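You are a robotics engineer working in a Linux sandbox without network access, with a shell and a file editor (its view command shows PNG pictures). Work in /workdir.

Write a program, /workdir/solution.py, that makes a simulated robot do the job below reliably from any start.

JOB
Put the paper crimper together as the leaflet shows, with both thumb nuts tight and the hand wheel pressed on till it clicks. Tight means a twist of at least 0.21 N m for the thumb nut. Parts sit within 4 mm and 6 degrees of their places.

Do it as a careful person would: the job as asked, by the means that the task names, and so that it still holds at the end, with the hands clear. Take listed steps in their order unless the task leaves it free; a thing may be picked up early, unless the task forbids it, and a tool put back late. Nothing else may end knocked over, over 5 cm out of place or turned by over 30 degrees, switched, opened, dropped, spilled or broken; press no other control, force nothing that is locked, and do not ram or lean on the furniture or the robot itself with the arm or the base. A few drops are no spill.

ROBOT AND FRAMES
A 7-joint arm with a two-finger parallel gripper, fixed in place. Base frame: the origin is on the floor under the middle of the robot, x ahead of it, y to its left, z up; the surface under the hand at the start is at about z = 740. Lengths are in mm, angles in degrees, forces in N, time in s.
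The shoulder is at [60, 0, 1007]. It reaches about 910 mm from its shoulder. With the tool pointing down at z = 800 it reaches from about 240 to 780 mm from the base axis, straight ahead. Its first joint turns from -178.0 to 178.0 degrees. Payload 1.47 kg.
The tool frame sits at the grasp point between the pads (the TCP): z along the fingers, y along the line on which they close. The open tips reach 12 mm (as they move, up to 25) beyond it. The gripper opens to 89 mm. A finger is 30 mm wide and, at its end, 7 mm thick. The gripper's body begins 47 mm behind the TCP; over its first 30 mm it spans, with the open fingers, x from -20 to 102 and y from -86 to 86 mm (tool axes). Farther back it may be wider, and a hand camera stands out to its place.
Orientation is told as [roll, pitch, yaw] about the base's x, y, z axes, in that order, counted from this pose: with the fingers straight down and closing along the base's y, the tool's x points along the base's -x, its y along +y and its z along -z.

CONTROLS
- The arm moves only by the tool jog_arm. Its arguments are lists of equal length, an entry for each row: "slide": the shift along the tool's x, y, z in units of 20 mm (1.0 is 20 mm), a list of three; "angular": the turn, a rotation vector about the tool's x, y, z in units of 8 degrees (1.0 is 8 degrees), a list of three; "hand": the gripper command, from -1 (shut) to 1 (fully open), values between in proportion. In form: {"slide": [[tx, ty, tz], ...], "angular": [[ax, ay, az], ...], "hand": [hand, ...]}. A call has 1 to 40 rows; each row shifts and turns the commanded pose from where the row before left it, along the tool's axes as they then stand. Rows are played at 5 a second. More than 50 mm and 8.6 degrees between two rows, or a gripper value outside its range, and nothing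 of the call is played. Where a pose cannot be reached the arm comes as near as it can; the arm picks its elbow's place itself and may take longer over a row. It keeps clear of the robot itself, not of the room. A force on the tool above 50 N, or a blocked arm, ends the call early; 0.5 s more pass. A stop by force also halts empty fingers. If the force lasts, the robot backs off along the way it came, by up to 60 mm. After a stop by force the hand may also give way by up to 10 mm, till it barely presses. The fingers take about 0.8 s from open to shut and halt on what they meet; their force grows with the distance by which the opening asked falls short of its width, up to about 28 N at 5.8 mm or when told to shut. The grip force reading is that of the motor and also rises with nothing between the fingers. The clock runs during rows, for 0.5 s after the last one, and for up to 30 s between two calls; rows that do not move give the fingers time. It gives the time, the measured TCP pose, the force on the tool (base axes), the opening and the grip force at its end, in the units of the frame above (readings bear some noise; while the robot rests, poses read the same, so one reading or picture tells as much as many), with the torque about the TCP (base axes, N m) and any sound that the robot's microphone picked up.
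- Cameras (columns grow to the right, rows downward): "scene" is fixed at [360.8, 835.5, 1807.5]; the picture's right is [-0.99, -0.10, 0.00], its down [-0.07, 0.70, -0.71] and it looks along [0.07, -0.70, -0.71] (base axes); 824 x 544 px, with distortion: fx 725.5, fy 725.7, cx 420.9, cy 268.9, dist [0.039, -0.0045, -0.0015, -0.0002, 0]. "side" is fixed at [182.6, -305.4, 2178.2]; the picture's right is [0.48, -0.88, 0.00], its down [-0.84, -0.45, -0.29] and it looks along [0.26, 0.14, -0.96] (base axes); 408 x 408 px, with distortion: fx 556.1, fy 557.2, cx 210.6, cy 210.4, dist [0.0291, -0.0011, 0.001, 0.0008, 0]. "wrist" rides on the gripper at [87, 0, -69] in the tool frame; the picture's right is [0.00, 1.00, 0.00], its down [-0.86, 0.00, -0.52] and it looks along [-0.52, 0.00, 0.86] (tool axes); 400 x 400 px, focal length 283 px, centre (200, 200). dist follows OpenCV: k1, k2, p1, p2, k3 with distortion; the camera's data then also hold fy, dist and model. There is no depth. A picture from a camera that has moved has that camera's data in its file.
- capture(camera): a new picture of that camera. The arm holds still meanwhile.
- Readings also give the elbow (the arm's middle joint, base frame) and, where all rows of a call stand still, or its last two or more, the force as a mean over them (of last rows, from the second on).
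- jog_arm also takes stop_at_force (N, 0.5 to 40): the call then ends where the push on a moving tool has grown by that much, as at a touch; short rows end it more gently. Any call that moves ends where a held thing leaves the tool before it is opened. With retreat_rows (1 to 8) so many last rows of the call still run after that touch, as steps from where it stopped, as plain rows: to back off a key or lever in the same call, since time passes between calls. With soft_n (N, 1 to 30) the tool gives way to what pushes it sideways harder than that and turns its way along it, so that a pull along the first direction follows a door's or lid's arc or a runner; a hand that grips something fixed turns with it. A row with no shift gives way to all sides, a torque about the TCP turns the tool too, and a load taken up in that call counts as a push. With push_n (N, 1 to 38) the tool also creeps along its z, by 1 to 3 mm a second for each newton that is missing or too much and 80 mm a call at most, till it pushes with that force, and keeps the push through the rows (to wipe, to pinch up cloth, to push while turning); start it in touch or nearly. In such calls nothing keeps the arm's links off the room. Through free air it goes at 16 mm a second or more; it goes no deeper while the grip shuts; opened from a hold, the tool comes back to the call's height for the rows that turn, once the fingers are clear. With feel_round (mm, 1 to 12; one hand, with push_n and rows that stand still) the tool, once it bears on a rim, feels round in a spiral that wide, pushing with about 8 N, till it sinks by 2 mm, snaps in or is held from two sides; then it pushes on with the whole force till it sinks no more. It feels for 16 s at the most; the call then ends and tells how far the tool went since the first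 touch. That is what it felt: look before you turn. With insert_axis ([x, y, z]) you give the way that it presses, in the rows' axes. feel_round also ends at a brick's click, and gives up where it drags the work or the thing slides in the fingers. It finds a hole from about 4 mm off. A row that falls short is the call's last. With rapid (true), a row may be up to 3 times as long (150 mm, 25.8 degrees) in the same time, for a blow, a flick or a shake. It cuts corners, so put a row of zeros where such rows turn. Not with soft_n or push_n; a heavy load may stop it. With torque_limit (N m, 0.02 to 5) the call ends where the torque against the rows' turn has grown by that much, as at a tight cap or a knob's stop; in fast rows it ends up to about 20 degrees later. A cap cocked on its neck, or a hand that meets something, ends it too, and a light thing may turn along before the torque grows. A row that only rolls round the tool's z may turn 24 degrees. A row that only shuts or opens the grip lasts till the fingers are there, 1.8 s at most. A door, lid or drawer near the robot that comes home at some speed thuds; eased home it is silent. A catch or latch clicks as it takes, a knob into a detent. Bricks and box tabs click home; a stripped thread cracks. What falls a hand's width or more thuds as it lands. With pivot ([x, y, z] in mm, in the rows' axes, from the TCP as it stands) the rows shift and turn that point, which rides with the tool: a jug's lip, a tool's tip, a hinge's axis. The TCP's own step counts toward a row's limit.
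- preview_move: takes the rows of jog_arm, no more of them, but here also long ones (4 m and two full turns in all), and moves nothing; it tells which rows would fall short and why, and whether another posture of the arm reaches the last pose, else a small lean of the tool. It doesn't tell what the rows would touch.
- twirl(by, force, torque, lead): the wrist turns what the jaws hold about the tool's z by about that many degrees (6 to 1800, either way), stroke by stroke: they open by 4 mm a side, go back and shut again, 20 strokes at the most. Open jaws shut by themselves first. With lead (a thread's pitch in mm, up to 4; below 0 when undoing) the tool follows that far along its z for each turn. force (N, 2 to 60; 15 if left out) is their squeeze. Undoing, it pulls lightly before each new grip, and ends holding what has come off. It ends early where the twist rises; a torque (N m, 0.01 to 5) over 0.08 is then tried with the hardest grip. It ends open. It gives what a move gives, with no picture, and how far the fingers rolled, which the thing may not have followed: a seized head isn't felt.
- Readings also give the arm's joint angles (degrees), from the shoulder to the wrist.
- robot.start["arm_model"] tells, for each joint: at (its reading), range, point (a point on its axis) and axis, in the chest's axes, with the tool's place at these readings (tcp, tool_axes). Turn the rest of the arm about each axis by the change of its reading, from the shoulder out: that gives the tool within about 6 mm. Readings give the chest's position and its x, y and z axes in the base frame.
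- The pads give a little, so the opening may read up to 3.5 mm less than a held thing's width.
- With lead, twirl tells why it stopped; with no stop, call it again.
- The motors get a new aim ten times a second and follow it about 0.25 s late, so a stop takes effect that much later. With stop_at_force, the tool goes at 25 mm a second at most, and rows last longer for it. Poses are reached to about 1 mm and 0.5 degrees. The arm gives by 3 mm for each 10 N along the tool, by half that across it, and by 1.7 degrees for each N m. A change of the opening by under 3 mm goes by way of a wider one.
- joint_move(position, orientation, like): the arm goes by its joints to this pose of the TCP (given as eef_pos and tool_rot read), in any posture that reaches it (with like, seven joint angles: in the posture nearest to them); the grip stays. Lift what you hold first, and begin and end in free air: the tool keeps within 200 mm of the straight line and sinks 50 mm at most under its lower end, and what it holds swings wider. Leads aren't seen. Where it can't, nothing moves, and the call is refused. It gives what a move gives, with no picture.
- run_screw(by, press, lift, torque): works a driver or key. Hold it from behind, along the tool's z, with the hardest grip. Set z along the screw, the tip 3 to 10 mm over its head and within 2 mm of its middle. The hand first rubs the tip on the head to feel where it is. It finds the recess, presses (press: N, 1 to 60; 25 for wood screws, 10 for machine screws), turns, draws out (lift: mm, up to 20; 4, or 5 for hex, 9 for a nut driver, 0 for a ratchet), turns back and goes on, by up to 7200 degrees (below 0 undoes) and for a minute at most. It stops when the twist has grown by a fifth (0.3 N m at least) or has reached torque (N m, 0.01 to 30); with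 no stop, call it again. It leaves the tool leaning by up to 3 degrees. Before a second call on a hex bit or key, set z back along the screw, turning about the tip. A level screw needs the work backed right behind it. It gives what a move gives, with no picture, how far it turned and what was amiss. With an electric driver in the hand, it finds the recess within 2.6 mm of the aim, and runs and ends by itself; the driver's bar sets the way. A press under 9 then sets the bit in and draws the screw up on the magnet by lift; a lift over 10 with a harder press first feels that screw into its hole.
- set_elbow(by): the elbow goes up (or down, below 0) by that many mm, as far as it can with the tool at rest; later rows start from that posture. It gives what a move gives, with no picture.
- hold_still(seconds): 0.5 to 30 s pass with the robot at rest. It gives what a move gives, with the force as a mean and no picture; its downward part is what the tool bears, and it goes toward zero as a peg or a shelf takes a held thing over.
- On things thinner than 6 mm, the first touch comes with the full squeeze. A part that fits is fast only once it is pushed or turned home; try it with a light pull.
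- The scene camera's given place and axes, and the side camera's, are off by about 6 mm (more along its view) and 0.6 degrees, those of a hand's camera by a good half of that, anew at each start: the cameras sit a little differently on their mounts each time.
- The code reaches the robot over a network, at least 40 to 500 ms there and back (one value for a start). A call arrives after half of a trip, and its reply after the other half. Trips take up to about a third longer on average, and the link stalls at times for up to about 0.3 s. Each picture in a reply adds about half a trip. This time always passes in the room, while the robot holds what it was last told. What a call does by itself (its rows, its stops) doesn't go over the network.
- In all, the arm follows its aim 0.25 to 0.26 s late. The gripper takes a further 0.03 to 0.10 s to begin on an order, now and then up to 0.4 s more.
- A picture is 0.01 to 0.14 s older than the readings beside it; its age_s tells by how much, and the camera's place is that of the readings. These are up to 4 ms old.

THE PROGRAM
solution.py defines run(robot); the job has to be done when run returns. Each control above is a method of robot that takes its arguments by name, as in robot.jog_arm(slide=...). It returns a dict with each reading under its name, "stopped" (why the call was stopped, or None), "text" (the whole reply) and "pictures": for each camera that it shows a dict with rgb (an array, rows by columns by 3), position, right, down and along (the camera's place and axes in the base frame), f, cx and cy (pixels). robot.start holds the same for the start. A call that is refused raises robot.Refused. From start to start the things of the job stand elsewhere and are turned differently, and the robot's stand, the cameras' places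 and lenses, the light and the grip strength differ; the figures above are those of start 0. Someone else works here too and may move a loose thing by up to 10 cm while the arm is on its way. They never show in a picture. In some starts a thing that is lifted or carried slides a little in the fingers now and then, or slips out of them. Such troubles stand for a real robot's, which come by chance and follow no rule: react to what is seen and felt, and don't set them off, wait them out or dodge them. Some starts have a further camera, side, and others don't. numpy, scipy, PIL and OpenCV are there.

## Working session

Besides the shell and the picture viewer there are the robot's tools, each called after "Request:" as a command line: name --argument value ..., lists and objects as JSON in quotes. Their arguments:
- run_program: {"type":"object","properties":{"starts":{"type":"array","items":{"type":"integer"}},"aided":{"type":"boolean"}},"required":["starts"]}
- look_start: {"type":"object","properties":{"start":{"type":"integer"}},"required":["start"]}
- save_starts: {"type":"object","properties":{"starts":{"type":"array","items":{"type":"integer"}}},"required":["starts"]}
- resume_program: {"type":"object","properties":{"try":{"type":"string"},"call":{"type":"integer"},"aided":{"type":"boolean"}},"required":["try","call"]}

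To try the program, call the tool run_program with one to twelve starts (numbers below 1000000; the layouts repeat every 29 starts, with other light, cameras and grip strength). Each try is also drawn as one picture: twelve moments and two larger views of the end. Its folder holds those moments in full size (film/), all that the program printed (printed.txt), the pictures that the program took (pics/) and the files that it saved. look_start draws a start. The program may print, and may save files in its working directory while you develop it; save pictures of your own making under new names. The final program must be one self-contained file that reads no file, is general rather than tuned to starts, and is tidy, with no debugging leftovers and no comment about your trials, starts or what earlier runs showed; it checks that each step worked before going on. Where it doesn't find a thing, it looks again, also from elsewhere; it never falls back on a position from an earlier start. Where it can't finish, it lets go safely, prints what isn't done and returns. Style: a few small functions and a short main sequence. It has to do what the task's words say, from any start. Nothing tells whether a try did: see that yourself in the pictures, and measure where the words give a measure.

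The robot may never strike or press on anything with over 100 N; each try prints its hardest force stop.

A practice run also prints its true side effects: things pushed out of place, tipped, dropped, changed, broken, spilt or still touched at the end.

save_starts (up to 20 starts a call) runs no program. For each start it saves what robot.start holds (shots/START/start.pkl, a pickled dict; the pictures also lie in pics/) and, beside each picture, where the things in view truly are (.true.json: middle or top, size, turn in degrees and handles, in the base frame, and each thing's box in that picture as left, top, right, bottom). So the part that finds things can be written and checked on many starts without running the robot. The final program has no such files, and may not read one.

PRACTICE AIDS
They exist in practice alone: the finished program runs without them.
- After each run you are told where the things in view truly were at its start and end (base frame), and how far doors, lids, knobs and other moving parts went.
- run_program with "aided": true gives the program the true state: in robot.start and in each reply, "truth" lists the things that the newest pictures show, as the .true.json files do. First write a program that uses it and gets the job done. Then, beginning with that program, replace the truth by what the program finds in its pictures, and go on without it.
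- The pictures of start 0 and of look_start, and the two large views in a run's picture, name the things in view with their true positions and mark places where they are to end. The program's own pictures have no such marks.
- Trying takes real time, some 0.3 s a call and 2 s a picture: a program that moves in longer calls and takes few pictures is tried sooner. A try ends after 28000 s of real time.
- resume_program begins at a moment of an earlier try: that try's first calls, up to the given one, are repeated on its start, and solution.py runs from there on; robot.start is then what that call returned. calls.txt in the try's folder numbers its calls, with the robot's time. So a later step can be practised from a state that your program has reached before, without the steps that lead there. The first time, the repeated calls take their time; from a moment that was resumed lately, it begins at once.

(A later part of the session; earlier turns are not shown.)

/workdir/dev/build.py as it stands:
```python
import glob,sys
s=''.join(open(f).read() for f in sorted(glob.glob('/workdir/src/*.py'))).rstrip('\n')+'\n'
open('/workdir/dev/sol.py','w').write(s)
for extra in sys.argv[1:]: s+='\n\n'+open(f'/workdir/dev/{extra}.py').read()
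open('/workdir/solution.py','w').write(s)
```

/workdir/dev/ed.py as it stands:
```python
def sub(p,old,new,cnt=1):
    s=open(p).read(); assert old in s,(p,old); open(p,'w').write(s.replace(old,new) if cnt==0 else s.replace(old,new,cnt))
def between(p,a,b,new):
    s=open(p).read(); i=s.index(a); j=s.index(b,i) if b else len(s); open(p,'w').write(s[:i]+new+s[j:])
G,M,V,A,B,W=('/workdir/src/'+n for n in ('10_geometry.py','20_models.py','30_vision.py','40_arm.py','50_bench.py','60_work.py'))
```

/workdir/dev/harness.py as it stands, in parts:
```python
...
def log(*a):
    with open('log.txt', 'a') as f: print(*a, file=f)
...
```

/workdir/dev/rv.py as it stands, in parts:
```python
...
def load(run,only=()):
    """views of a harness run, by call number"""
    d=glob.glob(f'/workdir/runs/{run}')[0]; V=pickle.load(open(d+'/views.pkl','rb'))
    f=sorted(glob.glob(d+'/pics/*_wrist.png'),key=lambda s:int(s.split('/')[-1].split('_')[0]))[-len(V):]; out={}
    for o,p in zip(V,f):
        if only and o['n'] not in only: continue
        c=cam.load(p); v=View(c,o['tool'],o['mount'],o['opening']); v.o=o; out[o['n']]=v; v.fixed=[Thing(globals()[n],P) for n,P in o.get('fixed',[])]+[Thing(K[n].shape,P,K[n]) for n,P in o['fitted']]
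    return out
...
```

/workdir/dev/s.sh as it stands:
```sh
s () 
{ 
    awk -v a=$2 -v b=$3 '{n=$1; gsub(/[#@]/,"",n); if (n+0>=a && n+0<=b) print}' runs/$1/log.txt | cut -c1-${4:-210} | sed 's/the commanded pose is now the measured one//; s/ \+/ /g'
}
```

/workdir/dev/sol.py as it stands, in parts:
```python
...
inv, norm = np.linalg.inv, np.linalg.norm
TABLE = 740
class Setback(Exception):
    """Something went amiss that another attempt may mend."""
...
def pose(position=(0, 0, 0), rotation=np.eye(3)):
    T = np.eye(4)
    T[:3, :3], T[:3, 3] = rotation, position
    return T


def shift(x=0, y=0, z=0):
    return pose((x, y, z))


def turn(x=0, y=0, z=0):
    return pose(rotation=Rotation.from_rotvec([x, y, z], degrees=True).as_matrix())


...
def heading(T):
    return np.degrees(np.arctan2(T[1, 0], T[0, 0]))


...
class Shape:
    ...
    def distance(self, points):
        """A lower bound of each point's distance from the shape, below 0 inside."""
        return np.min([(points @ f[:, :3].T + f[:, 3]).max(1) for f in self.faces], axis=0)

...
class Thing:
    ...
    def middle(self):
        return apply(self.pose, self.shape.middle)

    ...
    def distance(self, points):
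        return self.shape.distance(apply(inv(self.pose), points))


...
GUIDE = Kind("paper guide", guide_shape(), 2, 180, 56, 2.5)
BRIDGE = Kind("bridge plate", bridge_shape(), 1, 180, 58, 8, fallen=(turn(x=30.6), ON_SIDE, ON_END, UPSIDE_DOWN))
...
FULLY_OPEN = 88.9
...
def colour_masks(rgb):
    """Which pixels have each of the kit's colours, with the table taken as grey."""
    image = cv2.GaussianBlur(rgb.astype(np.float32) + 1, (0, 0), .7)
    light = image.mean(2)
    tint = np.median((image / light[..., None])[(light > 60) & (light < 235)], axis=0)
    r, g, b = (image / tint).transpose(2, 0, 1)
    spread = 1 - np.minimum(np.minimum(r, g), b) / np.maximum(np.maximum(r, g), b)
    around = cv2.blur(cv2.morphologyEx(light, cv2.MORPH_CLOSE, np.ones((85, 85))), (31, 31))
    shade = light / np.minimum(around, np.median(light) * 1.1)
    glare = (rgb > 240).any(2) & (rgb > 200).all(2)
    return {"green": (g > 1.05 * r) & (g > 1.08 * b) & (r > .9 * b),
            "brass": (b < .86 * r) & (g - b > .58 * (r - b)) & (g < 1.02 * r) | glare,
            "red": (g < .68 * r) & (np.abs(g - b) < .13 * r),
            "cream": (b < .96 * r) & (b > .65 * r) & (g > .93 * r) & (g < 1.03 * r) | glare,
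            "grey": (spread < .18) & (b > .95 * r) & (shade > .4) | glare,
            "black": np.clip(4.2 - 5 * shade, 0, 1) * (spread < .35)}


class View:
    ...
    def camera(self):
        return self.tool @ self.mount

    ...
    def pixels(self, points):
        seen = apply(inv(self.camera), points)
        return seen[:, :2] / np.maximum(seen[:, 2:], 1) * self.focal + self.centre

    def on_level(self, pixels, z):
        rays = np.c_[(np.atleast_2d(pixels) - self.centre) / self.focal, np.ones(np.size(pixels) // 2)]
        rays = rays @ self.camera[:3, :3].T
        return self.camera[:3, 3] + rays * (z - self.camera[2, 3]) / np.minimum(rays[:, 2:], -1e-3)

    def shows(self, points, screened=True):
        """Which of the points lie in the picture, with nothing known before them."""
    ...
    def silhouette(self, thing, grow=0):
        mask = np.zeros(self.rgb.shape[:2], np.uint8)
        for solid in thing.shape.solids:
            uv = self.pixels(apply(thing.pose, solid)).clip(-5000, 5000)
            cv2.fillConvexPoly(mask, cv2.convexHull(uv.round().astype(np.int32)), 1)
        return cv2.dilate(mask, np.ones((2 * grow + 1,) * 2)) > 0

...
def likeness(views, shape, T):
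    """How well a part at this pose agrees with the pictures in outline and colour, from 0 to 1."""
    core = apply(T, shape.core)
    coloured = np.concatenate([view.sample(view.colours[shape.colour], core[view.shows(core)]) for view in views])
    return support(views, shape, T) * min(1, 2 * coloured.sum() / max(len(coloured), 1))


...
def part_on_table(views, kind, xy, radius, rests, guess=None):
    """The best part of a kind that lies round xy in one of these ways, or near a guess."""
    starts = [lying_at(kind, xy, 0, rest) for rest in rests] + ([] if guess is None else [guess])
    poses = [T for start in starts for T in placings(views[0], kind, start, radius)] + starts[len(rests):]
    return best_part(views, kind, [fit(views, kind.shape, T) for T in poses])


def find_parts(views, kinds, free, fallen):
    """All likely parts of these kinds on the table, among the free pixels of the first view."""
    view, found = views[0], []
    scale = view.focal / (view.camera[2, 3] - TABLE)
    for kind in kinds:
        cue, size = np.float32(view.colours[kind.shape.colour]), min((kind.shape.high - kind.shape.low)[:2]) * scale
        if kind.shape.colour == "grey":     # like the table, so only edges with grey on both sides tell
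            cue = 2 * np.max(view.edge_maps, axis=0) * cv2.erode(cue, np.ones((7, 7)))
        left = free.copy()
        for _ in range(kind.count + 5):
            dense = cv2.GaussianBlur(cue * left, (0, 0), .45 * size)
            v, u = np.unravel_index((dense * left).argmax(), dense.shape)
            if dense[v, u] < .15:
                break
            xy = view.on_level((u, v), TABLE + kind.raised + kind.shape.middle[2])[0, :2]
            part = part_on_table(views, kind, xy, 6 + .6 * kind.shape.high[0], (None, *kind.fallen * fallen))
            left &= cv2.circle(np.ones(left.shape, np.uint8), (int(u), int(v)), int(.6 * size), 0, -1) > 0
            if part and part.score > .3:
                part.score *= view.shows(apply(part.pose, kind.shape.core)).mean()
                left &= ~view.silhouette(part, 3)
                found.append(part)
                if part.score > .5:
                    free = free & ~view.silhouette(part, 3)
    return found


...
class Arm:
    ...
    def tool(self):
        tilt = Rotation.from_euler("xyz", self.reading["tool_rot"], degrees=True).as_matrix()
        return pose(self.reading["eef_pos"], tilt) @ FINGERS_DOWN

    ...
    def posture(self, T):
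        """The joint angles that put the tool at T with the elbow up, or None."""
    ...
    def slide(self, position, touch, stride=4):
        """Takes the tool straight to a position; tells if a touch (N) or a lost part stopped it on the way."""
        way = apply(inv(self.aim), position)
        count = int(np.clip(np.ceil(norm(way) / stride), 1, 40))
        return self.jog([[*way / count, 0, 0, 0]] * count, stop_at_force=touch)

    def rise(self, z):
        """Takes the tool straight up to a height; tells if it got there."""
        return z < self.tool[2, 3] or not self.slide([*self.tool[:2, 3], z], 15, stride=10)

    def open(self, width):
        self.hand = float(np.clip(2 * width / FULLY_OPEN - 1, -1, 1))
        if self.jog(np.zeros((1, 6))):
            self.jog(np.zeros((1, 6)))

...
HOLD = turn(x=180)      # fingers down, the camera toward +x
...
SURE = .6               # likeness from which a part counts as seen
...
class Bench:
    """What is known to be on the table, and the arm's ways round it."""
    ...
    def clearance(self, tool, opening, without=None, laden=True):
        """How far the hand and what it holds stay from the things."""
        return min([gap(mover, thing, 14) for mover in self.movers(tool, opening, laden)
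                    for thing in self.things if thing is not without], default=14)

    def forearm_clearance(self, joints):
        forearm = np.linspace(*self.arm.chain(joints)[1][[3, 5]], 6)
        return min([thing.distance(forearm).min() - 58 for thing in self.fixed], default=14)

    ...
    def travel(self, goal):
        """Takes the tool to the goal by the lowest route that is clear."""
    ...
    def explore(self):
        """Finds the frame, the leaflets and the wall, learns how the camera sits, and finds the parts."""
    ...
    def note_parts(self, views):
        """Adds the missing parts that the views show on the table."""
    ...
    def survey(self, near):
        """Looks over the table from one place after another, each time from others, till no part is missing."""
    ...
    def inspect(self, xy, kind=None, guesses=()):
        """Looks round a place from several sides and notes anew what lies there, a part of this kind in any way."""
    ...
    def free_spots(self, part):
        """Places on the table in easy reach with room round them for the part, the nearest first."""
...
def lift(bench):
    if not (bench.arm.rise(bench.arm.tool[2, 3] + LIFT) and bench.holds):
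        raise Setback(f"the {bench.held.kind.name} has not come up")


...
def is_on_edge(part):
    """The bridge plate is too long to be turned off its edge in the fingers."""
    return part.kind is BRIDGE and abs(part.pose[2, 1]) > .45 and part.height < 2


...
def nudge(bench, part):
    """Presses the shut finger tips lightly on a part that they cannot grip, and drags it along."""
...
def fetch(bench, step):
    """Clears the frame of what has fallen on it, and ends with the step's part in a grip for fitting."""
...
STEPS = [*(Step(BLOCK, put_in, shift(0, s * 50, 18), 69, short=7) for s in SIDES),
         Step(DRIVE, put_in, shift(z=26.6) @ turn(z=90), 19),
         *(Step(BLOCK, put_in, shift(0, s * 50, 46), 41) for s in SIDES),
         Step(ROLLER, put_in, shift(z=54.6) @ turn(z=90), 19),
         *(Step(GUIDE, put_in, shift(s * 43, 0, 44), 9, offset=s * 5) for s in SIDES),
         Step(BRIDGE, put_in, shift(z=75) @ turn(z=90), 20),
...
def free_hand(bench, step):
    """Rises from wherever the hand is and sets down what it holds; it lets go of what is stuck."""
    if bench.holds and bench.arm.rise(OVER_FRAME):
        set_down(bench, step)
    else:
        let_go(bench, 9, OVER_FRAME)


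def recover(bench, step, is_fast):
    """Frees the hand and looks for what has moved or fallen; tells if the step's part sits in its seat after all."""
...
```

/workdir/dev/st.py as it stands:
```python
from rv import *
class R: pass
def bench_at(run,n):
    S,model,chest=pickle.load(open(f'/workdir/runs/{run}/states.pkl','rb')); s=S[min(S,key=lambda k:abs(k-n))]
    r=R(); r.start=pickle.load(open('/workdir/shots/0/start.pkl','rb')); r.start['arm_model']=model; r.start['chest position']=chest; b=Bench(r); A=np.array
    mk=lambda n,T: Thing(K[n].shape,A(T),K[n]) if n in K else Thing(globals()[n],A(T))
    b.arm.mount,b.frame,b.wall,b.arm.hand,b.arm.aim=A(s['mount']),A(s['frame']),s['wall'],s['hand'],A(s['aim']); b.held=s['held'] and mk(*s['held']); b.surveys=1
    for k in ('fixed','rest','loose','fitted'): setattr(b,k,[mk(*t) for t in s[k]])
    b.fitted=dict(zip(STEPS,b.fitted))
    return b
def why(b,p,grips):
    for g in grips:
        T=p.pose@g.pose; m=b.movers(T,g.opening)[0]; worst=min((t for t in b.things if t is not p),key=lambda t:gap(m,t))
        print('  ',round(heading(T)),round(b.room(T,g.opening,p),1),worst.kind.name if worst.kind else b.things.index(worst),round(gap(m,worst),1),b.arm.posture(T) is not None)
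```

Request:
run_program --starts '[0,2,5,7]' --aided true

```text
start 0: the program ran to its end; ended at 178 s after 81 calls; force stops 0; side effects: none; picture: runs/028_start0/film.png
truly, at the start (base frame, mm): bearing block middle [684.0, 116.0, 754.0], turned 135.0 degrees; bearing block middle [655.0, -195.0, 754.0], turned 73.0 degrees; bearing block middle [768.0, 174.0, 754.0], turned 125.0 degrees; bearing block middle [458.0, 101.0, 754.0], turned 76.0 degrees; drive roller middle [544.0, 105.0, 761.0], turned 173.0 degrees; top roller middle [609.0, 108.0, 761.0], turned 173.0 degrees; paper guide middle [354.0, -126.0, 748.0], turned -98.0 degrees; paper guide middle [420.0, -8.0, 748.0], turned -5.0 degrees; bridge plate middle [417.0, -362.0, 750.0], turned -2.0 degrees; thumb nut middle [684.0, -300.0, 747.0], turned -6.0 degrees; thumb nut middle [730.0, -190.0, 747.0], turned 57.0 degrees; hand wheel middle [699.0, -356.0, 758.0], turned 81.0 degrees; black straw middle [473.0, 313.0, 745.0], turned -91.0 degrees; roller rest middle [576.0, 112.0, 751.0], turned -97.0 degrees; black straw middle [520.0, 321.0, 745.0], turned -88.0 degrees; blue straw middle [567.0, 315.0, 745.0], turned -91.0 degrees
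truly, at the end (base frame, mm): bearing block middle [684.0, 116.0, 754.0], turned 135.0 degrees; bearing block middle [655.0, -195.0, 754.0], turned 73.0 degrees; bearing block middle [768.0, 174.0, 754.0], turned 125.0 degrees; bearing block middle [456.0, 115.0, 754.0], turned 90.0 degrees; drive roller middle [544.0, 105.0, 761.0], turned 173.0 degrees; top roller middle [609.0, 108.0, 761.0], turned 173.0 degrees; paper guide middle [354.0, -126.0, 748.0], turned -98.0 degrees; paper guide middle [428.0, 29.0, 748.0], turned 11.0 degrees; bridge plate middle [417.0, -364.0, 750.0], turned -3.0 degrees; thumb nut middle [655.0, -287.0, 747.0], turned 5.0 degrees; thumb nut middle [730.0, -190.0, 747.0], turned 57.0 degrees; hand wheel middle [699.0, -356.0, 758.0], turned 81.0 degrees; roller rest middle [576.0, 112.0, 751.0], turned -97.0 degrees; black straw middle [473.0, 313.0, 745.0], turned -91.0 degrees; black straw middle [520.0, 321.0, 745.0], turned -88.0 degrees; blue straw middle [567.0, 315.0, 745.0], turned -91.0 degrees

start 2: the program ran to its end; ended at 212 s after 103 calls; force stops 0; side effects: none; picture: runs/028_start2/film.png
truly, at the start (base frame, mm): bearing block middle [682.0, 144.0, 754.0], turned -101.0 degrees; bearing block middle [564.0, -215.0, 754.0], turned 117.0 degrees; bearing block middle [625.0, 197.0, 754.0], turned -84.0 degrees; bearing block middle [712.0, 73.0, 754.0], turned -177.0 degrees; drive roller middle [504.0, 141.0, 761.0], turned 176.0 degrees; top roller middle [568.0, 147.0, 761.0], turned 176.0 degrees; paper guide middle [689.0, -429.0, 748.0], turned 82.0 degrees; paper guide middle [475.0, -299.0, 748.0], turned -48.0 degrees; bridge plate middle [419.0, -88.0, 750.0],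 turned -90.0 degrees; thumb nut middle [725.0, -30.0, 747.0], turned -18.0 degrees; thumb nut middle [698.0, -256.0, 747.0], turned -101.0 degrees; hand wheel middle [679.0, -196.0, 758.0], turned 58.0 degrees
truly, at the end (base frame, mm): bearing block middle [682.0, 144.0, 754.0], turned -101.0 degrees; bearing block middle [555.0, -211.0, 754.0], turned 110.0 degrees; bearing block middle [625.0, 197.0, 754.0], turned -84.0 degrees; bearing block middle [712.0, 73.0, 754.0], turned -177.0 degrees; drive roller middle [504.0, 141.0, 761.0], turned 176.0 degrees; top roller middle [568.0, 147.0, 761.0], turned 176.0 degrees; paper guide middle [689.0, -429.0, 748.0], turned 82.0 degrees; paper guide middle [513.0, -295.0, 748.0], turned -31.0 degrees; bridge plate middle [430.0, -86.0, 750.0], turned -100.0 degrees; thumb nut middle [655.0, 64.0, 747.0], turned -34.0 degrees; thumb nut middle [698.0, -256.0, 747.0], turned -101.0 degrees; hand wheel middle [679.0, -196.0, 758.0], turned 58.0 degrees; leaflet middle [882.0, -60.0, 873.0], turned -90.0 degrees; roller rest middle [536.0, 149.0, 751.0], turned -94.0 degrees

start 5: the program ran to its end; ended at 235 s after 98 calls; force stops 0; side effects: none; picture: runs/028_start5/film.png
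truly, at the start (base frame, mm): bearing block middle [368.0, -69.0, 754.0], turned 18.0 degrees; bearing block middle [718.0, -188.0, 754.0], turned -96.0 degrees; bearing block middle [464.0, -74.0, 754.0], turned 46.0 degrees; bearing block middle [692.0, 28.0, 754.0], turned 41.0 degrees; drive roller middle [539.0, 96.0, 761.0], turned 178.0 degrees; top roller middle [603.0, 103.0, 761.0], turned 178.0 degrees; paper guide middle [574.0, -391.0, 748.0], turned 88.0 degrees; paper guide middle [785.0, -327.0, 748.0], turned 85.0 degrees; bridge plate middle [463.0, -301.0, 750.0], turned -67.0 degrees; thumb nut middle [737.0, -117.0, 747.0], turned 39.0 degrees; thumb nut middle [659.0, -230.0, 747.0], turned 67.0 degrees; hand wheel middle [746.0, -244.0, 758.0], turned 52.0 degrees; black straw middle [473.0, 263.0, 745.0], turned -91.0 degrees; black straw middle [520.0, 271.0, 745.0], turned -88.0 degrees; roller rest middle [570.0, 104.0, 751.0], turned -92.0 degrees; blue straw middle [567.0, 265.0, 745.0], turned -91.0 degrees
truly, at the end (base frame, mm): bearing block middle [406.0, -90.0, 754.0], turned 30.0 degrees; bearing block middle [718.0, -188.0, 754.0], turned -96.0 degrees; bearing block middle [464.0, -74.0, 754.0], turned 46.0 degrees; bearing block middle [692.0, 28.0, 754.0], turned 41.0 degrees; drive roller middle [539.0, 96.0, 761.0], turned 178.0 degrees; top roller middle [603.0, 103.0, 761.0], turned 178.0 degrees; paper guide middle [555.0, -355.0, 748.0], turned 103.0 degrees; paper guide middle [785.0, -327.0, 748.0], turned 85.0 degrees; bridge plate middle [456.0, -291.0, 750.0], turned -80.0 degrees; thumb nut middle [737.0, -117.0, 747.0], turned 39.0 degrees; thumb nut middle [655.0, -240.0, 747.0], turned 75.0 degrees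; hand wheel middle [746.0, -244.0, 758.0], turned 52.0 degrees; roller rest middle [570.0, 104.0, 751.0], turned -92.0 degrees; black straw middle [473.0, 263.0, 745.0], turned -91.0 degrees; black straw middle [520.0, 271.0, 745.0], turned -88.0 degrees; blue straw middle [567.0, 265.0, 745.0], turned -91.0 degrees

start 7: the program ran to its end; ended at 225 s after 103 calls; force stops 0; side effects: none; picture: runs/028_start7/film.png
truly, at the start (base frame, mm): bearing block middle [724.0, -22.0, 754.0], turned 57.0 degrees; bearing block middle [465.0, -93.0, 754.0], turned 94.0 degrees; bearing block middle [646.0, -33.0, 754.0], turned 81.0 degrees; bearing block middle [733.0, 79.0, 754.0], turned -84.0 degrees; drive roller middle [492.0, 37.0, 761.0], turned -174.0 degrees; top roller middle [554.0, 54.0, 761.0], turned -174.0 degrees; paper guide middle [613.0, -320.0, 748.0], turned 39.0 degrees; paper guide middle [437.0, -349.0, 748.0], turned -30.0 degrees; bridge plate middle [409.0, -239.0, 750.0], turned -144.0 degrees; thumb nut middle [721.0, -212.0, 747.0], turned 121.0 degrees; thumb nut middle [621.0, -519.0, 747.0], turned 3.0 degrees; hand wheel middle [610.0, -443.0, 758.0], turned 89.0 degrees; roller rest middle [522.0, 50.0, 751.0], turned -84.0 degrees; black straw middle [473.0, 213.0, 745.0], turned -91.0 degrees; black straw middle [520.0, 221.0, 745.0], turned -88.0 degrees; blue straw middle [567.0, 215.0, 745.0], turned -91.0 degrees
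truly, at the end (base frame, mm): bearing block middle [724.0, -22.0, 754.0], turned 57.0 degrees; bearing block middle [455.0, -91.0, 754.0], turned 110.0 degrees; bearing block middle [646.0, -33.0, 754.0], turned 81.0 degrees; bearing block middle [733.0, 79.0, 754.0], turned -84.0 degrees; drive roller middle [492.0, 37.0, 761.0], turned -174.0 degrees; top roller middle [554.0, 54.0, 761.0], turned -174.0 degrees; paper guide middle [621.0, -357.0, 748.0], turned 56.0 degrees; paper guide middle [437.0, -349.0, 748.0], turned -30.0 degrees; bridge plate middle [455.0, -217.0, 750.0], turned -120.0 degrees; thumb nut middle [655.0, -292.0, 747.0], turned 117.0 degrees; thumb nut middle [621.0, -519.0, 747.0], turned 3.0 degrees; hand wheel middle [610.0, -443.0, 758.0], turned 89.0 degrees; roller rest middle [522.0, 50.0, 751.0], turned -84.0 degrees; black straw middle [473.0, 213.0, 745.0], turned -91.0 degrees; black straw middle [520.0, 221.0, 745.0], turned -88.0 degrees; blue straw middle [567.0, 215.0, 745.0], turned -91.0 degrees
```

```bash
cd /workdir && for n in 0 2 5 7; do echo == $n; grep -E "RESULT|SETBACK|push_n|^MOVE|TIPOVER|Error" runs/028_start$n/log.txt | grep -v "no clear way" | awk '/^MOVE/{m=$0;next}{if(m)print m; m=""; print}' | cut -c1-200| sed 's/ \+/ /g'; done
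```

```text
== 0
MOVE [ 6.95 39.39 0. 0. 0. 20. ]
#22 t50 jog_a 20x[ 13.3 -37.5 0. ] w0 {'push_n': 4} -> [426.9, 30.9, 772.1] [0.1, 0.0, -159.9] F[-0.2, -1.9, 3.2] w0.4 
 @22 nudge TIPOVER paper guide True [-198. 52. 0. 0. 0. 85.]
RESULT paper guide up [0. 0. 1.] -> (array([0., 0., 1.]), array([ 7.6, 37. , -0. ]), 16) hand [ 6.9 38.9]
 @49 !!!!! SETBACK no bridge plate is to be seen
== 2
MOVE [40. 0. 0. 0. 0. 20.]
#22 t50 jog_a 20x[39.3 6.6 0. ] w0 {'push_n': 4} -> [514.8, -297.9, 772.4] [-0.1, -0.1, -160.2] F[-1.6, 0.2, 3.5] w0.2 
 @22 nudge TIPOVER paper guide True [-144. -238. 0. -0. 0. 41.]
RESULT paper guide up [-0. -0. 1.] -> (array([ 0., -0., 1.]), array([38.5, 3.6, -0. ]), 17) hand [40.4 0.4]
== 5
MOVE [-20. 34.64 0. 0. 0. 20. ]
#22 t52 jog_a 20x[-13.9 -37.3 0. ] w0 {'push_n': 4} -> [555.3, -358.1, 772.3] [0.5, 0.1, -160.1] F[0.7, -1.0, 3.7] w0.0 
 @22 nudge TIPOVER paper guide True [ -44. -281. 0. -0. 0. -1.]
RESULT paper guide up [ 0. -0. 1.] -> (array([ 0., -0., 1.]), array([210.9, 64. , -0. ]), 176) hand [-18.7 32.9]
== 7
MOVE [ 6.95 -39.39 0. 0. 0. 20. ]
#23 t50 jog_a 20x[ 0.3 39.8 0. ] w0 {'push_n': 4} -> [621.2, -359.3, 772.3] [0.2, 0.3, -160.0] F[-0.7, 1.8, 3.7] w0.0 
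 @23 nudge TIPOVER paper guide True [ -5. -160. 0. 0. 0. 129.]
RESULT paper guide up [-0. 0. 1.] -> (array([-0., 0., 1.]), array([-176.5, -30.3, -0. ]), -69) hand [ 7.8 -39.8]
```

```bash
cd /workdir && . dev/s.sh; s 028_start0 32 60 170; echo; s 028_start5 22 40 230; s 028_start7 23 40 230
```

```text
#32 t72 joint err [0.3 0.1 0.1] -> [416.5, 4.1, 911.3] [0.1, -0.1, 176.7] F[0.6, 0.1, 0.2] w88.6 
#33 t74 joint err [ 0.6 -0.3 0.1] -> [434.2, -24.0, 910.1] [0.2, 0.2, 97.1] F[0.7, 0.7, 0.4] w88.6 
#35 t76 joint err [ 0.1 -0. 0.6] -> [454.9, 18.0, 911.3] [0.0, -0.1, 157.1] F[0.9, 0.3, -0.5] w88.6 
#36 t78 joint err [ 0.1 0.2 -0.5] -> [470.9, 64.2, 909.5] [0.1, -0.3, -143.1] F[-0.1, 1.0, -0.7] w88.6 
 @37 note_parts block[683 116]0.93 block[458 102]0.81 roller[608 108]0.80 block[767 174]0.79 roller[543 106]0.74 nut[ 730 -190]0.91 guide[ 354 -126]0.89 block[ 655 -194
 @37 choose_grip bridge plate [ 417.2 -362.1 740. 0. -0. 177.6] of 12 -> (array([ 417.2, -362.1, 769.2, 0. , -0. , 177.6]), 58, 14)
#38 t93 jog_a 1x[0. 0. 0.] w72 -> [470.7, 63.9, 909.5] [0.1, -0.3, -142.8] F[0.2, -0.5, 0.2] w71.9 
#39 t96 joint err [ 1. 1. -0.] -> [418.2, -361.1, 824.2] [0.0, -0.2, 177.8] F[-0.2, -0.2, 0.3] w71.9 
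 @40 recheck True bridge plate [ 417. -362.4 740. 0. -0. 177.6] up 1 TRUE err [-0. 0.4 -0. ] tilt 0
#41 t101 joint err [-0.3 0.4 -0.4] -> [416.7, -362.0, 808.8] [0.0, -0.2, 177.8] F[-0.3, 0.3, -0.1] w71.9 
#42 t104 jog_a 10x[ 0. -0. 38.5] w72 {'stop_at_force': 5} -> [416.4, -361.6, 769.9] [0.0, -0.2, 177.8] F[-0.1, -0.2, -0.4] w71.9 
#43 t105 joint err [-0.6 0.5 -0. ] -> [416.4, -361.9, 769.2] [0.0, -0.2, 177.8] F[0.9, 0.4, -0.5] w71.9 
#44 t107 jog_a 1x[0. 0. 0.] w0 -> [416.6, -362.4, 769.5] [0.0, -0.2, 177.4] F[-0.7, 0.4, 0.1] w57.9 
 @45 note_hold True bridge plate [ 0.26 -0.19 19.5 ] s0.90 TRUE [ 0.6 -0.4 19.1] tilt 0
 @45 fetch ----- holds bridge plate
#46 t110 jog_a 6x[ -0.4 0.1 -55.3] w0 {'stop_at_force': 15} -> [416.4, -362.7, 825.1] [0.0, -0.1, 177.4] F[0.1, 0.2, -0.2] w57.7 
 @46 !!!!! SETBACK the arm has no clear way
#47 t111 jog_a 8x[ -0.2 0.3 -70.5] w0 {'stop_at_force': 15} -> [416.3, -362.6, 824.8] [0.0, -0.2, 177.4] F[0.8, 1.3, 0.2] w0.0 stopped in row 1: the held thing left the
#48 t112 jog_a 1x[0. 0. 0.] w9 -> [416.3, -362.6, 824.9] [0.0, -0.2, 177.4] F[-0.3, 0.4, 0.2] w7.9 
#49 t116 jog_a 8x[ -0.2 0. -70.2] w9 {'stop_at_force': 15} -> [416.1, -362.4, 895.9] [0.1, -0.1, 177.4] F[0.2, 0.2, 0.5] w7.9 
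 @49 !!!!! SETBACK no bridge plate is to be seen
 @49 choose_grip thumb nut [ 684.1 -300.4 740. 0. -0. 10.4] of 24 -> (array([ 684.1, -300.4, 767.3, -0. , -0. , 130.4]), 27, 12.1)
#50 t117 jog_a 1x[0. 0. 0.] w41 -> [416.6, -362.2, 895.6] [0.0, -0.2, 177.4] F[-0.5, -0.2, 0.0] w40.8 
#51 t120 joint err [ 0.4 -0.2 -0.3] -> [684.5, -300.6, 822.0] [-0.1, -0.2, 130.5] F[0.9, 0.1, -0.6] w40.8 
 @52 recheck True thumb nut [ 683.7 -299.5 740. -0. -0. 8.9] up 1 TRUE err [ 0.3 -0.5 -0.6] tilt 0
#53 t122 joint err [-0.1 -0.3 0.3] -> [683.6, -299.8, 807.6] [-0.3, 0.0, 129.1] F[0.1, -0.2, 0.0] w40.8 
#54 t124 jog_a 10x[-0. 0. 38.5] w41 {'stop_at_force': 5} -> [683.9, -299.1, 770.1] [-0.3, 0.0, 129.1] F[0.3, -0.4, -0.1] w40.8 
#55 t125 joint err [ 0.2 0.1 -0.6] -> [683.9, -299.4, 766.7] [-0.3, -0.1, 129.1] F[0.0, -0.1, -0.1] w40.8 
#56 t126 jog_a 1x[0. 0. 0.] w0 -> [684.1, -299.4, 767.1] [-0.3, 0.0, 129.1] F[0.3, 0.1, -0.2] w28.1 
 @57 note_hold True thumb nut [-0.13 -0.13 19.5 ] s0.80 TRUE [ 1.3 -0.3 19.1] tilt 0
 @57 fetch ----- holds thumb nut
#58 t130 jog_a 6x[ 0.2 -0.4 -54.8] w0 {'stop_at_force': 15} -> [683.9, -298.2, 822.4] [-0.3, 0.0, 129.1] F[-0.4, -0.5, 0.8] w28.1 
 @58 !!!!! SETBACK the arm has no clear way
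#59 t134 jog_a 8x[ -1.1 -0.6 -72.9] w0 {'stop_at_force': 15} -> [684.5, -297.9, 894.7] [-0.3, 0.0, 129.1] F[0.1, 0.3, 0.7] w28.1 
#60 t135 joint err [-0.1 0. 0. ] -> [654.9, -286.0, 822.3] [0.2, -0.1, 140.0] F[-0.1, 0.2, -0.2] w28.1 

#22 t52 jog_a 20x[-13.9 -37.3 0. ] w0 {'push_n': 4} -> [555.3, -358.1, 772.3] [0.5, 0.1, -160.1] F[0.7, -1.0, 3.7] w0.0 
 @22 nudge TIPOVER paper guide True [ -44. -281. 0. -0. 0. -1.]
#23 t53 jog_a 1x[0. 0. 0.] w9 -> [555.1, -357.6, 773.0] [0.3, 0.1, -160.1] F[-0.2, 0.3, 4.9] w7.3 
#24 t59 jog_a 13x[ 0.2 0.5 -122.7] w9 {'stop_at_force': 15} -> [553.3, -356.2, 891.1] [0.3, 0.1, -160.1] F[-0.5, -0.3, 0.6] w7.9 
#25 t60 jog_a 1x[0. 0. 0.] w89 -> [553.7, -355.8, 890.6] [0.0, -0.1, -160.1] F[0.1, 0.2, 0.0] w88.2 
#26 t62 joint err [-0.1 -0.1 0.3] -> [516.6, -358.2, 996.3] [0.2, 31.1, 180.0] F[-0.1, -0.7, 0.6] w88.2 
#28 t65 joint err [ 0.3 0.1 -0.4] -> [520.7, -343.4, 964.7] [-20.5, 6.2, 112.2] F[0.1, 0.8, -0.5] w88.2 
#29 t67 joint err [-0.2 -0. -0.3] -> [515.2, -336.0, 935.1] [-6.1, -9.4, 46.3] F[0.3, -0.3, -0.1] w88.2 
#30 t70 joint err [ 0.5 0.1 -0.7] -> [505.2, -336.5, 909.3] [0.3, 0.1, -23.0] F[0.2, -0.6, 0.4] w88.2 
#32 t73 joint err [-0.2 -0.6 0. ] -> [537.7, -376.9, 912.8] [0.2, 0.0, 37.0] F[-0.6, -0.3, 0.5] w88.2 
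#33 t75 joint err [-0.2 0.1 0.4] -> [561.8, -412.6, 910.4] [0.2, -0.1, 97.3] F[0.1, 0.5, -0.5] w88.2 
#35 t77 joint err [-0.3 0.1 0. ] -> [582.4, -369.5, 910.6] [0.2, -0.1, 157.2] F[0.0, -0.3, 0.0] w88.2 
#36 t80 joint err [ 0.1 -0.1 -0.2] -> [599.3, -325.1, 909.8] [0.1, -0.1, -142.8] F[0.0, 0.3, 0.4] w88.2 
 @37 note_parts nut[ 737 -116]0.89 roller[603 104]0.79 block[692 29]0.77 roller[538 96]0.76 nut[ 659 -230]0.92 block[464 -74]0.80 block[368 -69]0.80 block[ 718 -187]0.78 wheel[ 745 -244]0.70 guide[ 785 -327]0.70 plate[ 463 -30
 @37 find_stray STRAY paper guide spot [-163. -152. 46.] -> [-181. -112. 38.] up -0.62 s0.38 TRUE err [ 118.1 -133.4 -29.6] tilt 0
 @37 choose_grip bridge plate [ 462.7 -301.1 740. 0. -0. 112.6] of 12 -> (array([ 462.7, -301.1, 769.2, 0. , -0. , 112.6]), 58, 14)
#38 t111 jog_a 1x[0. 0. 0.] w72 -> [599.4, -325.1, 910.0] [0.1, -0.1, -142.9] F[0.2, -0.4, -0.7] w71.5 
#39 t114 joint err [-0. -0.4 0.1] -> [462.7, -301.5, 824.3] [-0.1, 0.0, 112.5] F[0.7, 0.3, 0.7] w71.5 
 @40 recheck True bridge plate [ 462.8 -300.8 740. -0. -0. 112.7] up 1 TRUE err [ 0.2 -0.2 -0. ] tilt 0
#23 t50 jog_a 20x[ 0.3 39.8 0. ] w0 {'push_n': 4} -> [621.2, -359.3, 772.3] [0.2, 0.3, -160.0] F[-0.7, 1.8, 3.7] w0.0 
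 @23 nudge TIPOVER paper guide True [ -5. -160. 0. 0. 0. 129.]
#24 t52 jog_a 1x[0. 0. 0.] w9 -> [621.1, -359.9, 773.0] [0.1, 0.1, -160.1] F[0.1, -1.4, 1.5] w7.6 
#25 t57 jog_a 13x[ 0.3 1. -122.7] w9 {'stop_at_force': 15} -> [621.3, -360.3, 891.0] [0.1, 0.2, -160.1] F[-0.6, -0.2, 1.6] w7.8 
#26 t58 jog_a 1x[0. 0. 0.] w89 -> [620.5, -360.2, 890.5] [0.1, 0.2, -160.1] F[-0.3, 0.2, 0.7] w88.8 
#27 t60 joint err [-0. -0.4 0.3] -> [582.6, -359.7, 996.3] [0.2, 31.1, -179.8] F[-0.3, -0.3, 0.3] w88.8 
#29 t63 joint err [-0.4 -0. 0.1] -> [587.3, -344.0, 965.1] [-20.7, 6.2, 112.7] F[0.6, 0.1, 0.9] w88.8 
#30 t65 joint err [-0. -0.3 0. ] -> [582.5, -337.0, 935.3] [-6.3, -9.3, 46.6] F[-0.5, -0.4, -0.1] w88.8 
#31 t67 joint err [ 0.3 -0.1 0.6] -> [570.9, -337.9, 910.6] [-0.1, -0.1, -23.2] F[-1.1, 0.7, -0.1] w88.8 
#33 t70 joint err [ 0.5 -0.3 0.5] -> [612.6, -380.5, 915.5] [0.0, 0.4, 37.1] F[-0.5, -0.4, -0.4] w88.8 
#34 t72 joint err [-0.1 -0.3 0.6] -> [627.8, -414.2, 910.6] [-0.2, 0.0, 97.0] F[-0.1, 0.5, 0.2] w88.8 
#36 t74 joint err [ 0.1 -0.1 0.2] -> [649.8, -370.7, 910.8] [-0.1, -0.1, 157.1] F[-1.7, 0.7, 0.4] w88.8 
#37 t76 joint err [ 0.2 -0.1 -0.1] -> [665.3, -326.3, 909.9] [0.0, 0.0, -142.8] F[-0.4, -0.1, -1.5] w88.8 
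 @38 note_parts block[646 -32]0.92 block[733 80]0.87 roller[492 37]0.85 block[725 -21]0.84 roller[554 54]0.81 nut[ 722 -211]0.74 plate[ 409 -239]0.93 block[465 -93]0.88 nut[ 622 -519]0.95 wheel[ 610 -443]0.87 guide[ 437 -350]
 @38 find_stray STRAY paper guide spot [ -5. -100. 118.] -> [ 2. -85. 121.] up 0.00 s0.36 TRUE err [ 1.2 -112.2 -112.6] tilt 0
 @38 choose_grip bridge plate [ 409.1 -239.3 740. 0. 0. 36.3] of 12 -> (array([ 409.1, -239.3, 769.2, -0. , -0. , -143.7]), 58, 14)
#39 t107 jog_a 1x[0. 0. 0.] w72 -> [665.1, -326.5, 909.9] [0.0, 0.0, -142.9] F[0.2, -1.3, 1.3] w71.9 
#40 t110 joint err [-0.3 -0.6 0.3] -> [408.8, -239.9, 824.5] [0.2, 0.2, -143.8] F[-0.2, -0.7, -0.8] w71.9 
```

```bash
cd /workdir && cat dev/rv.py; python dev/rv.py 028_start5 27,31,34,37 1 && cp v/a.png v/b.png && python dev/rv.py 028_start7 28,32,35,38 1 && python -c "
from PIL import Image
a,b=Image.open('v/b.png'),Image.open('v/a.png'); im=Image.new('RGB',(a.width,a.height+b.height)); im.paste(a,(0,0)); im.paste(b,(0,a.height)); im.save('v/a.png')"
```

```text
import pickle,glob,sys
from sol import *
import cam
np.set_printoptions(suppress=True,precision=2,linewidth=200,legacy='1.25')
K={k.name:k for k in KINDS}
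@cache
def load(run,only=()):
    """views of a harness run, by call number"""
    d=glob.glob(f'/workdir/runs/{run}')[0]; V=pickle.load(open(d+'/views.pkl','rb'))
    f=sorted(glob.glob(d+'/pics/*_wrist.png'),key=lambda s:int(s.split('/')[-1].split('_')[0]))[-len(V):]; out={}
    for o,p in zip(V,f):
        if only and o['n'] not in only: continue
        c=cam.load(p); v=View(c,o['tool'],o['mount'],o['opening']); v.o=o; out[o['n']]=v; v.fixed=[Thing(globals()[n],P) for n,P in o.get('fixed',[])]+[Thing(K[n].shape,P,K[n]) for n,P in o['fitted']]
    return out
def things(v):
    o=v.o; T=[Thing(K[n].shape,P,K[n]) for n,P in o['fitted']+o['loose'] if n]
    if o['held']: T.append(Thing(K[o['held'][0]].shape,v.tool@o['held'][1],K[o['held'][0]]))
    return T
def draw(v,T=(),scale=2,crop=None):
    im=cv2.resize(v.rgb,None,fx=scale,fy=scale,interpolation=cv2.INTER_CUBIC)
    for t in T:
        try: _,uv,_,_=v.edges(t.shape,t.pose)
        except ValueError: continue
        for p in uv: cv2.circle(im,tuple(np.round(((p+.5)*scale-.5)).astype(int)),0 if scale<3 else 1,(255,0,255),-1)
    if crop: im=im[int(crop[1]*scale):int(crop[3]*scale),int(crop[0]*scale):int(crop[2]*scale)]
    return im
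if __name__=='__main__':
    V=load(sys.argv[1]); ns=[int(a) for a in sys.argv[2].split(',')]; scale=float(sys.argv[3]) if len(sys.argv)>3 else 1
    crop=[int(a) for a in sys.argv[4].split(',')] if len(sys.argv)>4 and sys.argv[4]!='-' else None
    ims=[]
    for n in ns:
        n=min(V,key=lambda k:abs(k-n))
        im=draw(V[n],things(V[n]) if len(sys.argv)>5 else (),scale,crop).copy(); cv2.putText(im,str(n),(3,14),0,.5,(255,0,255),1); ims.append(im)
    cam.sheet(ims,'/workdir/v/a.png',max(1,min(len(ims),1700//ims[0].shape[1])),1,False)
```

View /workdir/v/a.png

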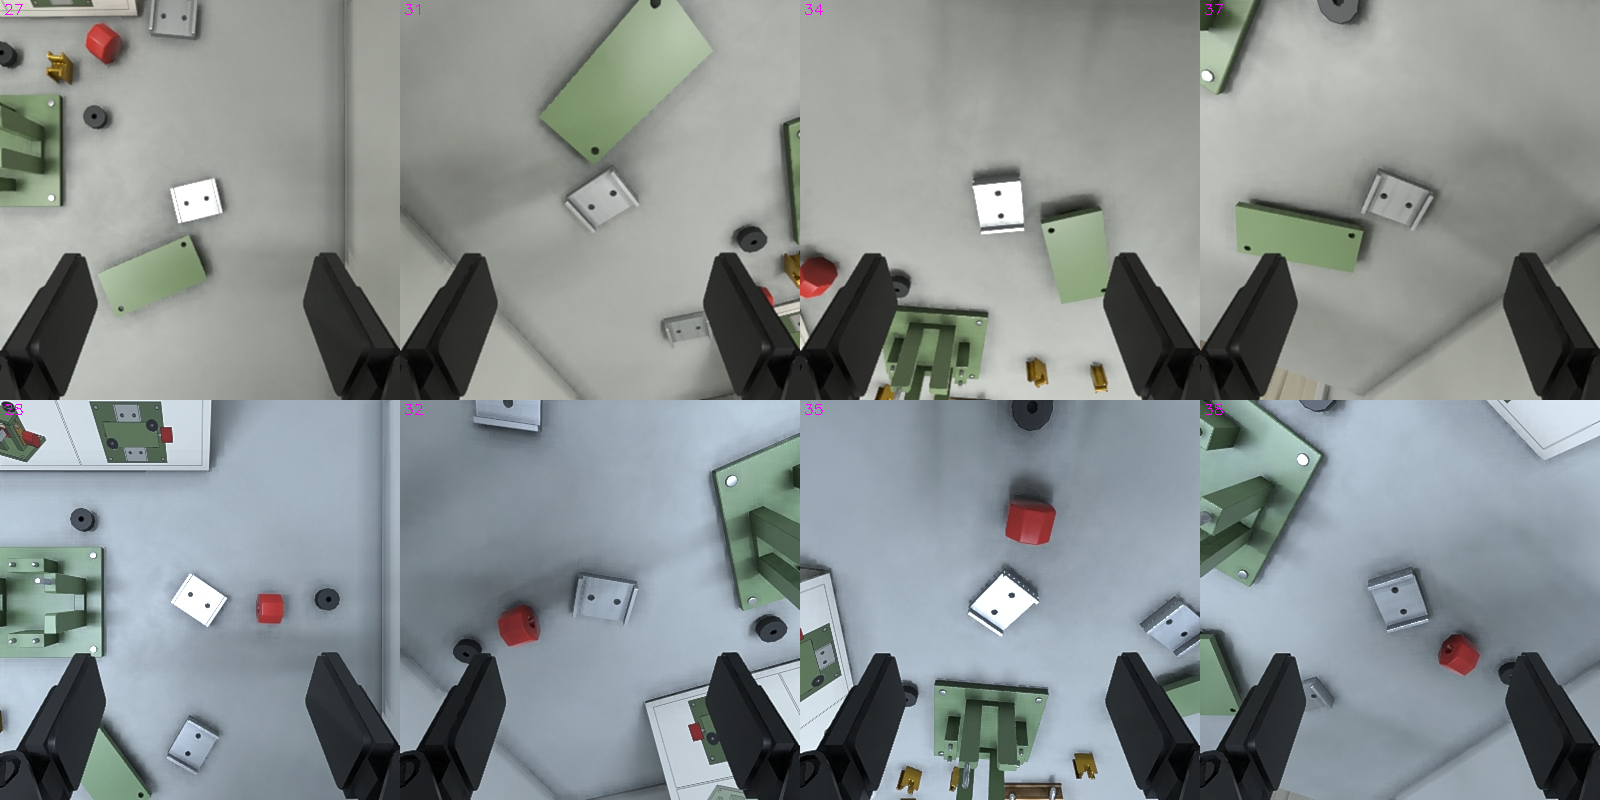

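```bash
cd /workdir/dev && cat > t34.py <<'E'
from st import *
import sol
for run,ns,xy in (('028_start5',(27,31,34,37),(555,-355)),('028_start7',(28,32,35,38),(621,-357))):
    V=load(run); vs=[V[n] for n in ns]; b=bench_at(run,ns[-1]-1)
    for v in vs: v.screens+=b.fixed
    view=vs[0]; kind=GUIDE; scale=view.focal/(view.camera[2,3]-TABLE)
    cue=np.float32(view.colours['grey']); size=44*scale
    cue=2*np.max(view.edge_maps,axis=0)*cv2.erode(cue,np.ones((7,7)))
    d=cv2.GaussianBlur(cue,(0,0),.45*size); u,v_=view.pixels([[*xy,748]])[0].astype(int)
    print(run,'dense',d[v_,u],'grey',view.colours['grey'][v_-10:v_+10,u-10:u+10].mean())
    for rests in ((None,),(None,*kind.fallen)):
        p=part_on_table(vs,kind,np.array(xy,float),20,rests); print(p.middle,p.pose[2,:3],heading(p.pose),p.score,[round(likeness([v],p.shape,p.pose),2) for v in vs])
    o=sol.part_on_table
    def spy(views,kind,xy,*a):
        p=o(views,kind,xy,*a); print('   try',xy.round(),p and (p.middle.round(),p.pose[2,:3].round(),round(heading(p.pose)),round(p.score,2))); return p
    sol.part_on_table=spy; b.note_parts(vs); sol.part_on_table=o
E
python t34.py
```

```text
028_start5 dense 0.49428585 grey 1.0
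[ 554.69 -354.62  748.  ] [0. 0. 1.] 13.293688912593371 0.7860807075081842 [0.79, 0.88, 0.64, 0.82]
[ 554.69 -354.62  748.  ] [0. 0. 1.] 13.293688912593371 0.7860807075081842 [0.79, 0.88, 0.64, 0.82]
   try [ 557. -380.] (array([ 556., -358.,  748.]), array([ 0., -0.,  1.]), 13, 0.59)
   try [ 622. -202.] (array([ 637., -202.,  762.]), array([-1.,  0., -0.]), -107, 0.22)
   try [ 785. -365.] (array([ 782., -355.,  768.]), array([-0.,  1.,  0.]), -6, 0.39)
   try [ 559. -534.] (array([ 577., -552.,  768.]), array([-0.,  1.,  0.]), 174, 0.18)
   try [ 744. -275.] (array([ 760., -285.,  768.]), array([-0.,  1.,  0.]), 104, 0.28)
   try [ 498. -368.] (array([ 514., -375.,  748.]), array([-0., -0., -1.]), 14, 0.27)
   try [ 639. -535.] (array([ 642., -553.,  768.]), array([0., 1., 0.]), -176, 0.0)
028_start7 dense 0.08361674 grey 0.96
[ 620.72 -356.93  748.  ] [ 0. -0.  1.] 145.95200565196373 0.744419625943007 [0.76, 0.89, 0.7, 0.63]
[ 620.72 -356.93  748.  ] [ 0. -0.  1.] 145.95200565196373 0.744419625943007 [0.76, 0.89, 0.7, 0.63]
   try [ 815. -386.] (array([ 818., -371.,  762.]), array([-1., -0., -0.]), -88, 0.38)
   try [ 639. -250.] (array([ 625., -241.,  768.]), array([0., 1., 0.]), 0, 0.25)
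   try [ 665. -586.] (array([ 676., -577.,  762.]), array([-1.,  0.,  0.]), -76, 0.18)
   try [ 477. -111.] (array([ 466., -110.,  748.]), array([ 0.,  0., -1.]), 150, 0.23)
   try [ 444. -270.] (array([ 458., -264.,  762.]), array([-1., -0.,  0.]), 60, 0.31)
   try [ 597. -582.] (array([ 615., -577.,  762.]), array([-1., -0.,  0.]), -177, 0.25)
   try [ 771. -229.] (array([ 759., -215.,  748.]), array([-0.,  0.,  1.]), 90, 0.37)
```

```bash
cd /workdir && cp dev/sol.py dev/sol_old.py && python - <<'E'
import sys; sys.path.insert(0,'dev')
from ed import *
sub(V,'''            "black": np.clip(4.2 - 5 * shade, 0, 1) * (spread < .35)}''','''            "black": np.clip(4.2 - 5 * shade, 0, 1) * (spread < .35),
            "glare": glare}''')
sub(V,'''        if kind.shape.colour == "grey":     # like the table, so only edges with grey on both sides tell
            cue = 2 * np.max(view.edge_maps, axis=0) * cv2.erode(cue, np.ones((7, 7)))
        left = free.copy()
''','''        radius, left = 6 + .6 * kind.shape.high[0], free.copy()
        if kind.shape.colour == "grey":     # like the table, so only glare and edges with grey on both sides tell
            cue = 2 * np.max(view.edge_maps, axis=0) * cv2.erode(cue, np.ones((7, 7))) + view.colours["glare"]
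            radius += 12
''')
sub(V,"part_on_table(views, kind, xy, 6 + .6 * kind.shape.high[0], (None","part_on_table(views, kind, xy, radius, (None")
E
python dev/build.py harness; cd dev; cat > t35.py <<'E'
from st import *
import sol, sol_old, sys, time
T0=time.time(); runs=sorted(glob.glob('/workdir/runs/02[0458]_start*')+glob.glob('/workdir/runs/01[578]_start*'))
runs=runs[int(sys.argv[1])::2]; np.random.default_rng(0).shuffle(runs); tot=np.zeros(5,int)
for d in runs:
    run=d.split('/')[-1]
    try: V=load.__wrapped__(run); bench_at(run,30)
    except Exception as e: continue
    ns=[n for n,v in V.items() if v.camera[2,2]<-.99 and v.camera[2,3]>1050 and v.o.get('truth')]
    for n in ns[1:9]:
        v=V[n]; b=bench_at(run,max(n,25)); v.screens+=b.fixed+list(b.fitted.values())
        tr=[np.array(t['centre']) for t in v.o['truth'] if t['name']=='paper guide' and t['centre'][2]<750]
        tr=[c for c in tr if v.shows(c+np.array([[30,30,0],[-30,30,0],[30,-30,0],[-30,-30,0]])).all()]
        if not tr: continue
        if n>25: continue
        vv,u=np.indices(v.rgb.shape[:2]); x,y,_=v.on_level(np.c_[u.ravel(),vv.ravel()],TABLE).T.reshape(3,*u.shape)
        free=(x>200)&(x<1000)&(y>b.wall)
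        for t in v.screens: free&=~v.silhouette(t,2)
        v.mount=b.arm.mount
        for t in b.loose:
            if t.kind is not GUIDE: free&=~v.silhouette(t,2)
        r=[]
        for m in (sol_old,sol):
            P=[p for p in m.find_parts([v],[GUIDE],free,False) if p.score>SURE]
            allt=[np.array(t['centre']) for t in v.o['truth'] if t['name']=='paper guide']
            r+=[sum(any(norm(p.middle-c)<5 for p in P) for c in tr),sum(all(norm(p.middle-c)>5 for c in allt) for p in P)]
        tot+=[len(tr),*r]
        if r[2]<len(tr) or r[3]: print(run,n,len(tr),r,flush=True)
    if time.time()-T0>480: break
print(tot)
E
python t35.py 0 > ../v/c1.txt 2>&1 & python t35.py 1 > ../v/c2.txt 2>&1; wait; python t34.py | grep -A1 -E "dense|^\[" | grep -E "dense|try"; cd ..; tail -n 15 v/c1.txt v/c2.txt
```

```text
028_start5 dense 0.49428585 grey 1.0
   try [ 553. -357.] (array([ 555., -355.,  748.]), array([0., 0., 1.]), 13, 0.79)
028_start7 dense 0.08361674 grey 0.96
   try [ 621. -359.] (array([ 621., -357.,  748.]), array([ 0., -0.,  1.]), 146, 0.74)
==> v/c1.txt <==
[134 126   1 134   0]

==> v/c2.txt <==
025_start303 9 2 [1, 0, 1, 0]
015_start133 10 1 [0, 0, 0, 0]
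015_start129 8 2 [1, 0, 1, 0]
[120 111   3 117   0]
```

```bash
cd /workdir; cat > dev/e_edge.py <<'E'
def experiment(robot):
    b = Bench(robot); b.explore(); rng = np.random.default_rng(); b.surveys = 1; step = STEPS[8]; done = 0
    for k in range(7):
        try:
            fetch(b, step); lift(b); xy = max(b.free_spots(b.held)[:200], key=lambda p: min(t.distance(np.array([[*p, TABLE + 8]]))[0] for t in b.things))
            ok = False
            for yaw, lean in product(rng.permutation(12) * 30, rng.permutation([-76, -70, -64, 64, 70, 76])):
                G = shift(*xy, TABLE + 190) @ turn(z=yaw) @ HOLD @ turn(x=lean); low = shift(z=-105) @ G
                if b.arm.posture(G) is not None and b.arm.posture(low) is not None and b.clearance(low, 60) > 8 and b.forearm_clearance(b.arm.posture(low)) > 5:
                    with suppress(Setback): b.travel(G); ok = True; break
            if not ok: raise Setback('no pose')
            b.arm.slide(G[:3, 3] - (0, 0, 135), touch=3); b.arm.rise(b.arm.tool[2, 3] + 14); b.arm.open(FULLY_OPEN); b.held = None
            b.arm.slide((b.arm.tool @ shift(z=-60))[:3, 3], touch=8); b.arm.rise(TABLE + 230); b.inspect(xy, step.kind); b.survey(xy)
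            for part in [p for p in b.loose if p.kind is BRIDGE]:
                log('LANDED', lean, part.pose[2, :3].round(2), is_on_edge(part))
                if is_on_edge(part):
                    nudge(b, part); near = b.arm.tool[:2, 3]; free_hand(b, step); b.inspect(near, BRIDGE); done += 1
                    log('RESULT', [p.pose[2, :3].round(2) for p in b.loose if p.kind is BRIDGE])
            if done >= 2: return
        except Setback: recover(b, step, False)
E
python dev/build.py e_edge harness
```

```text
(no output)
```

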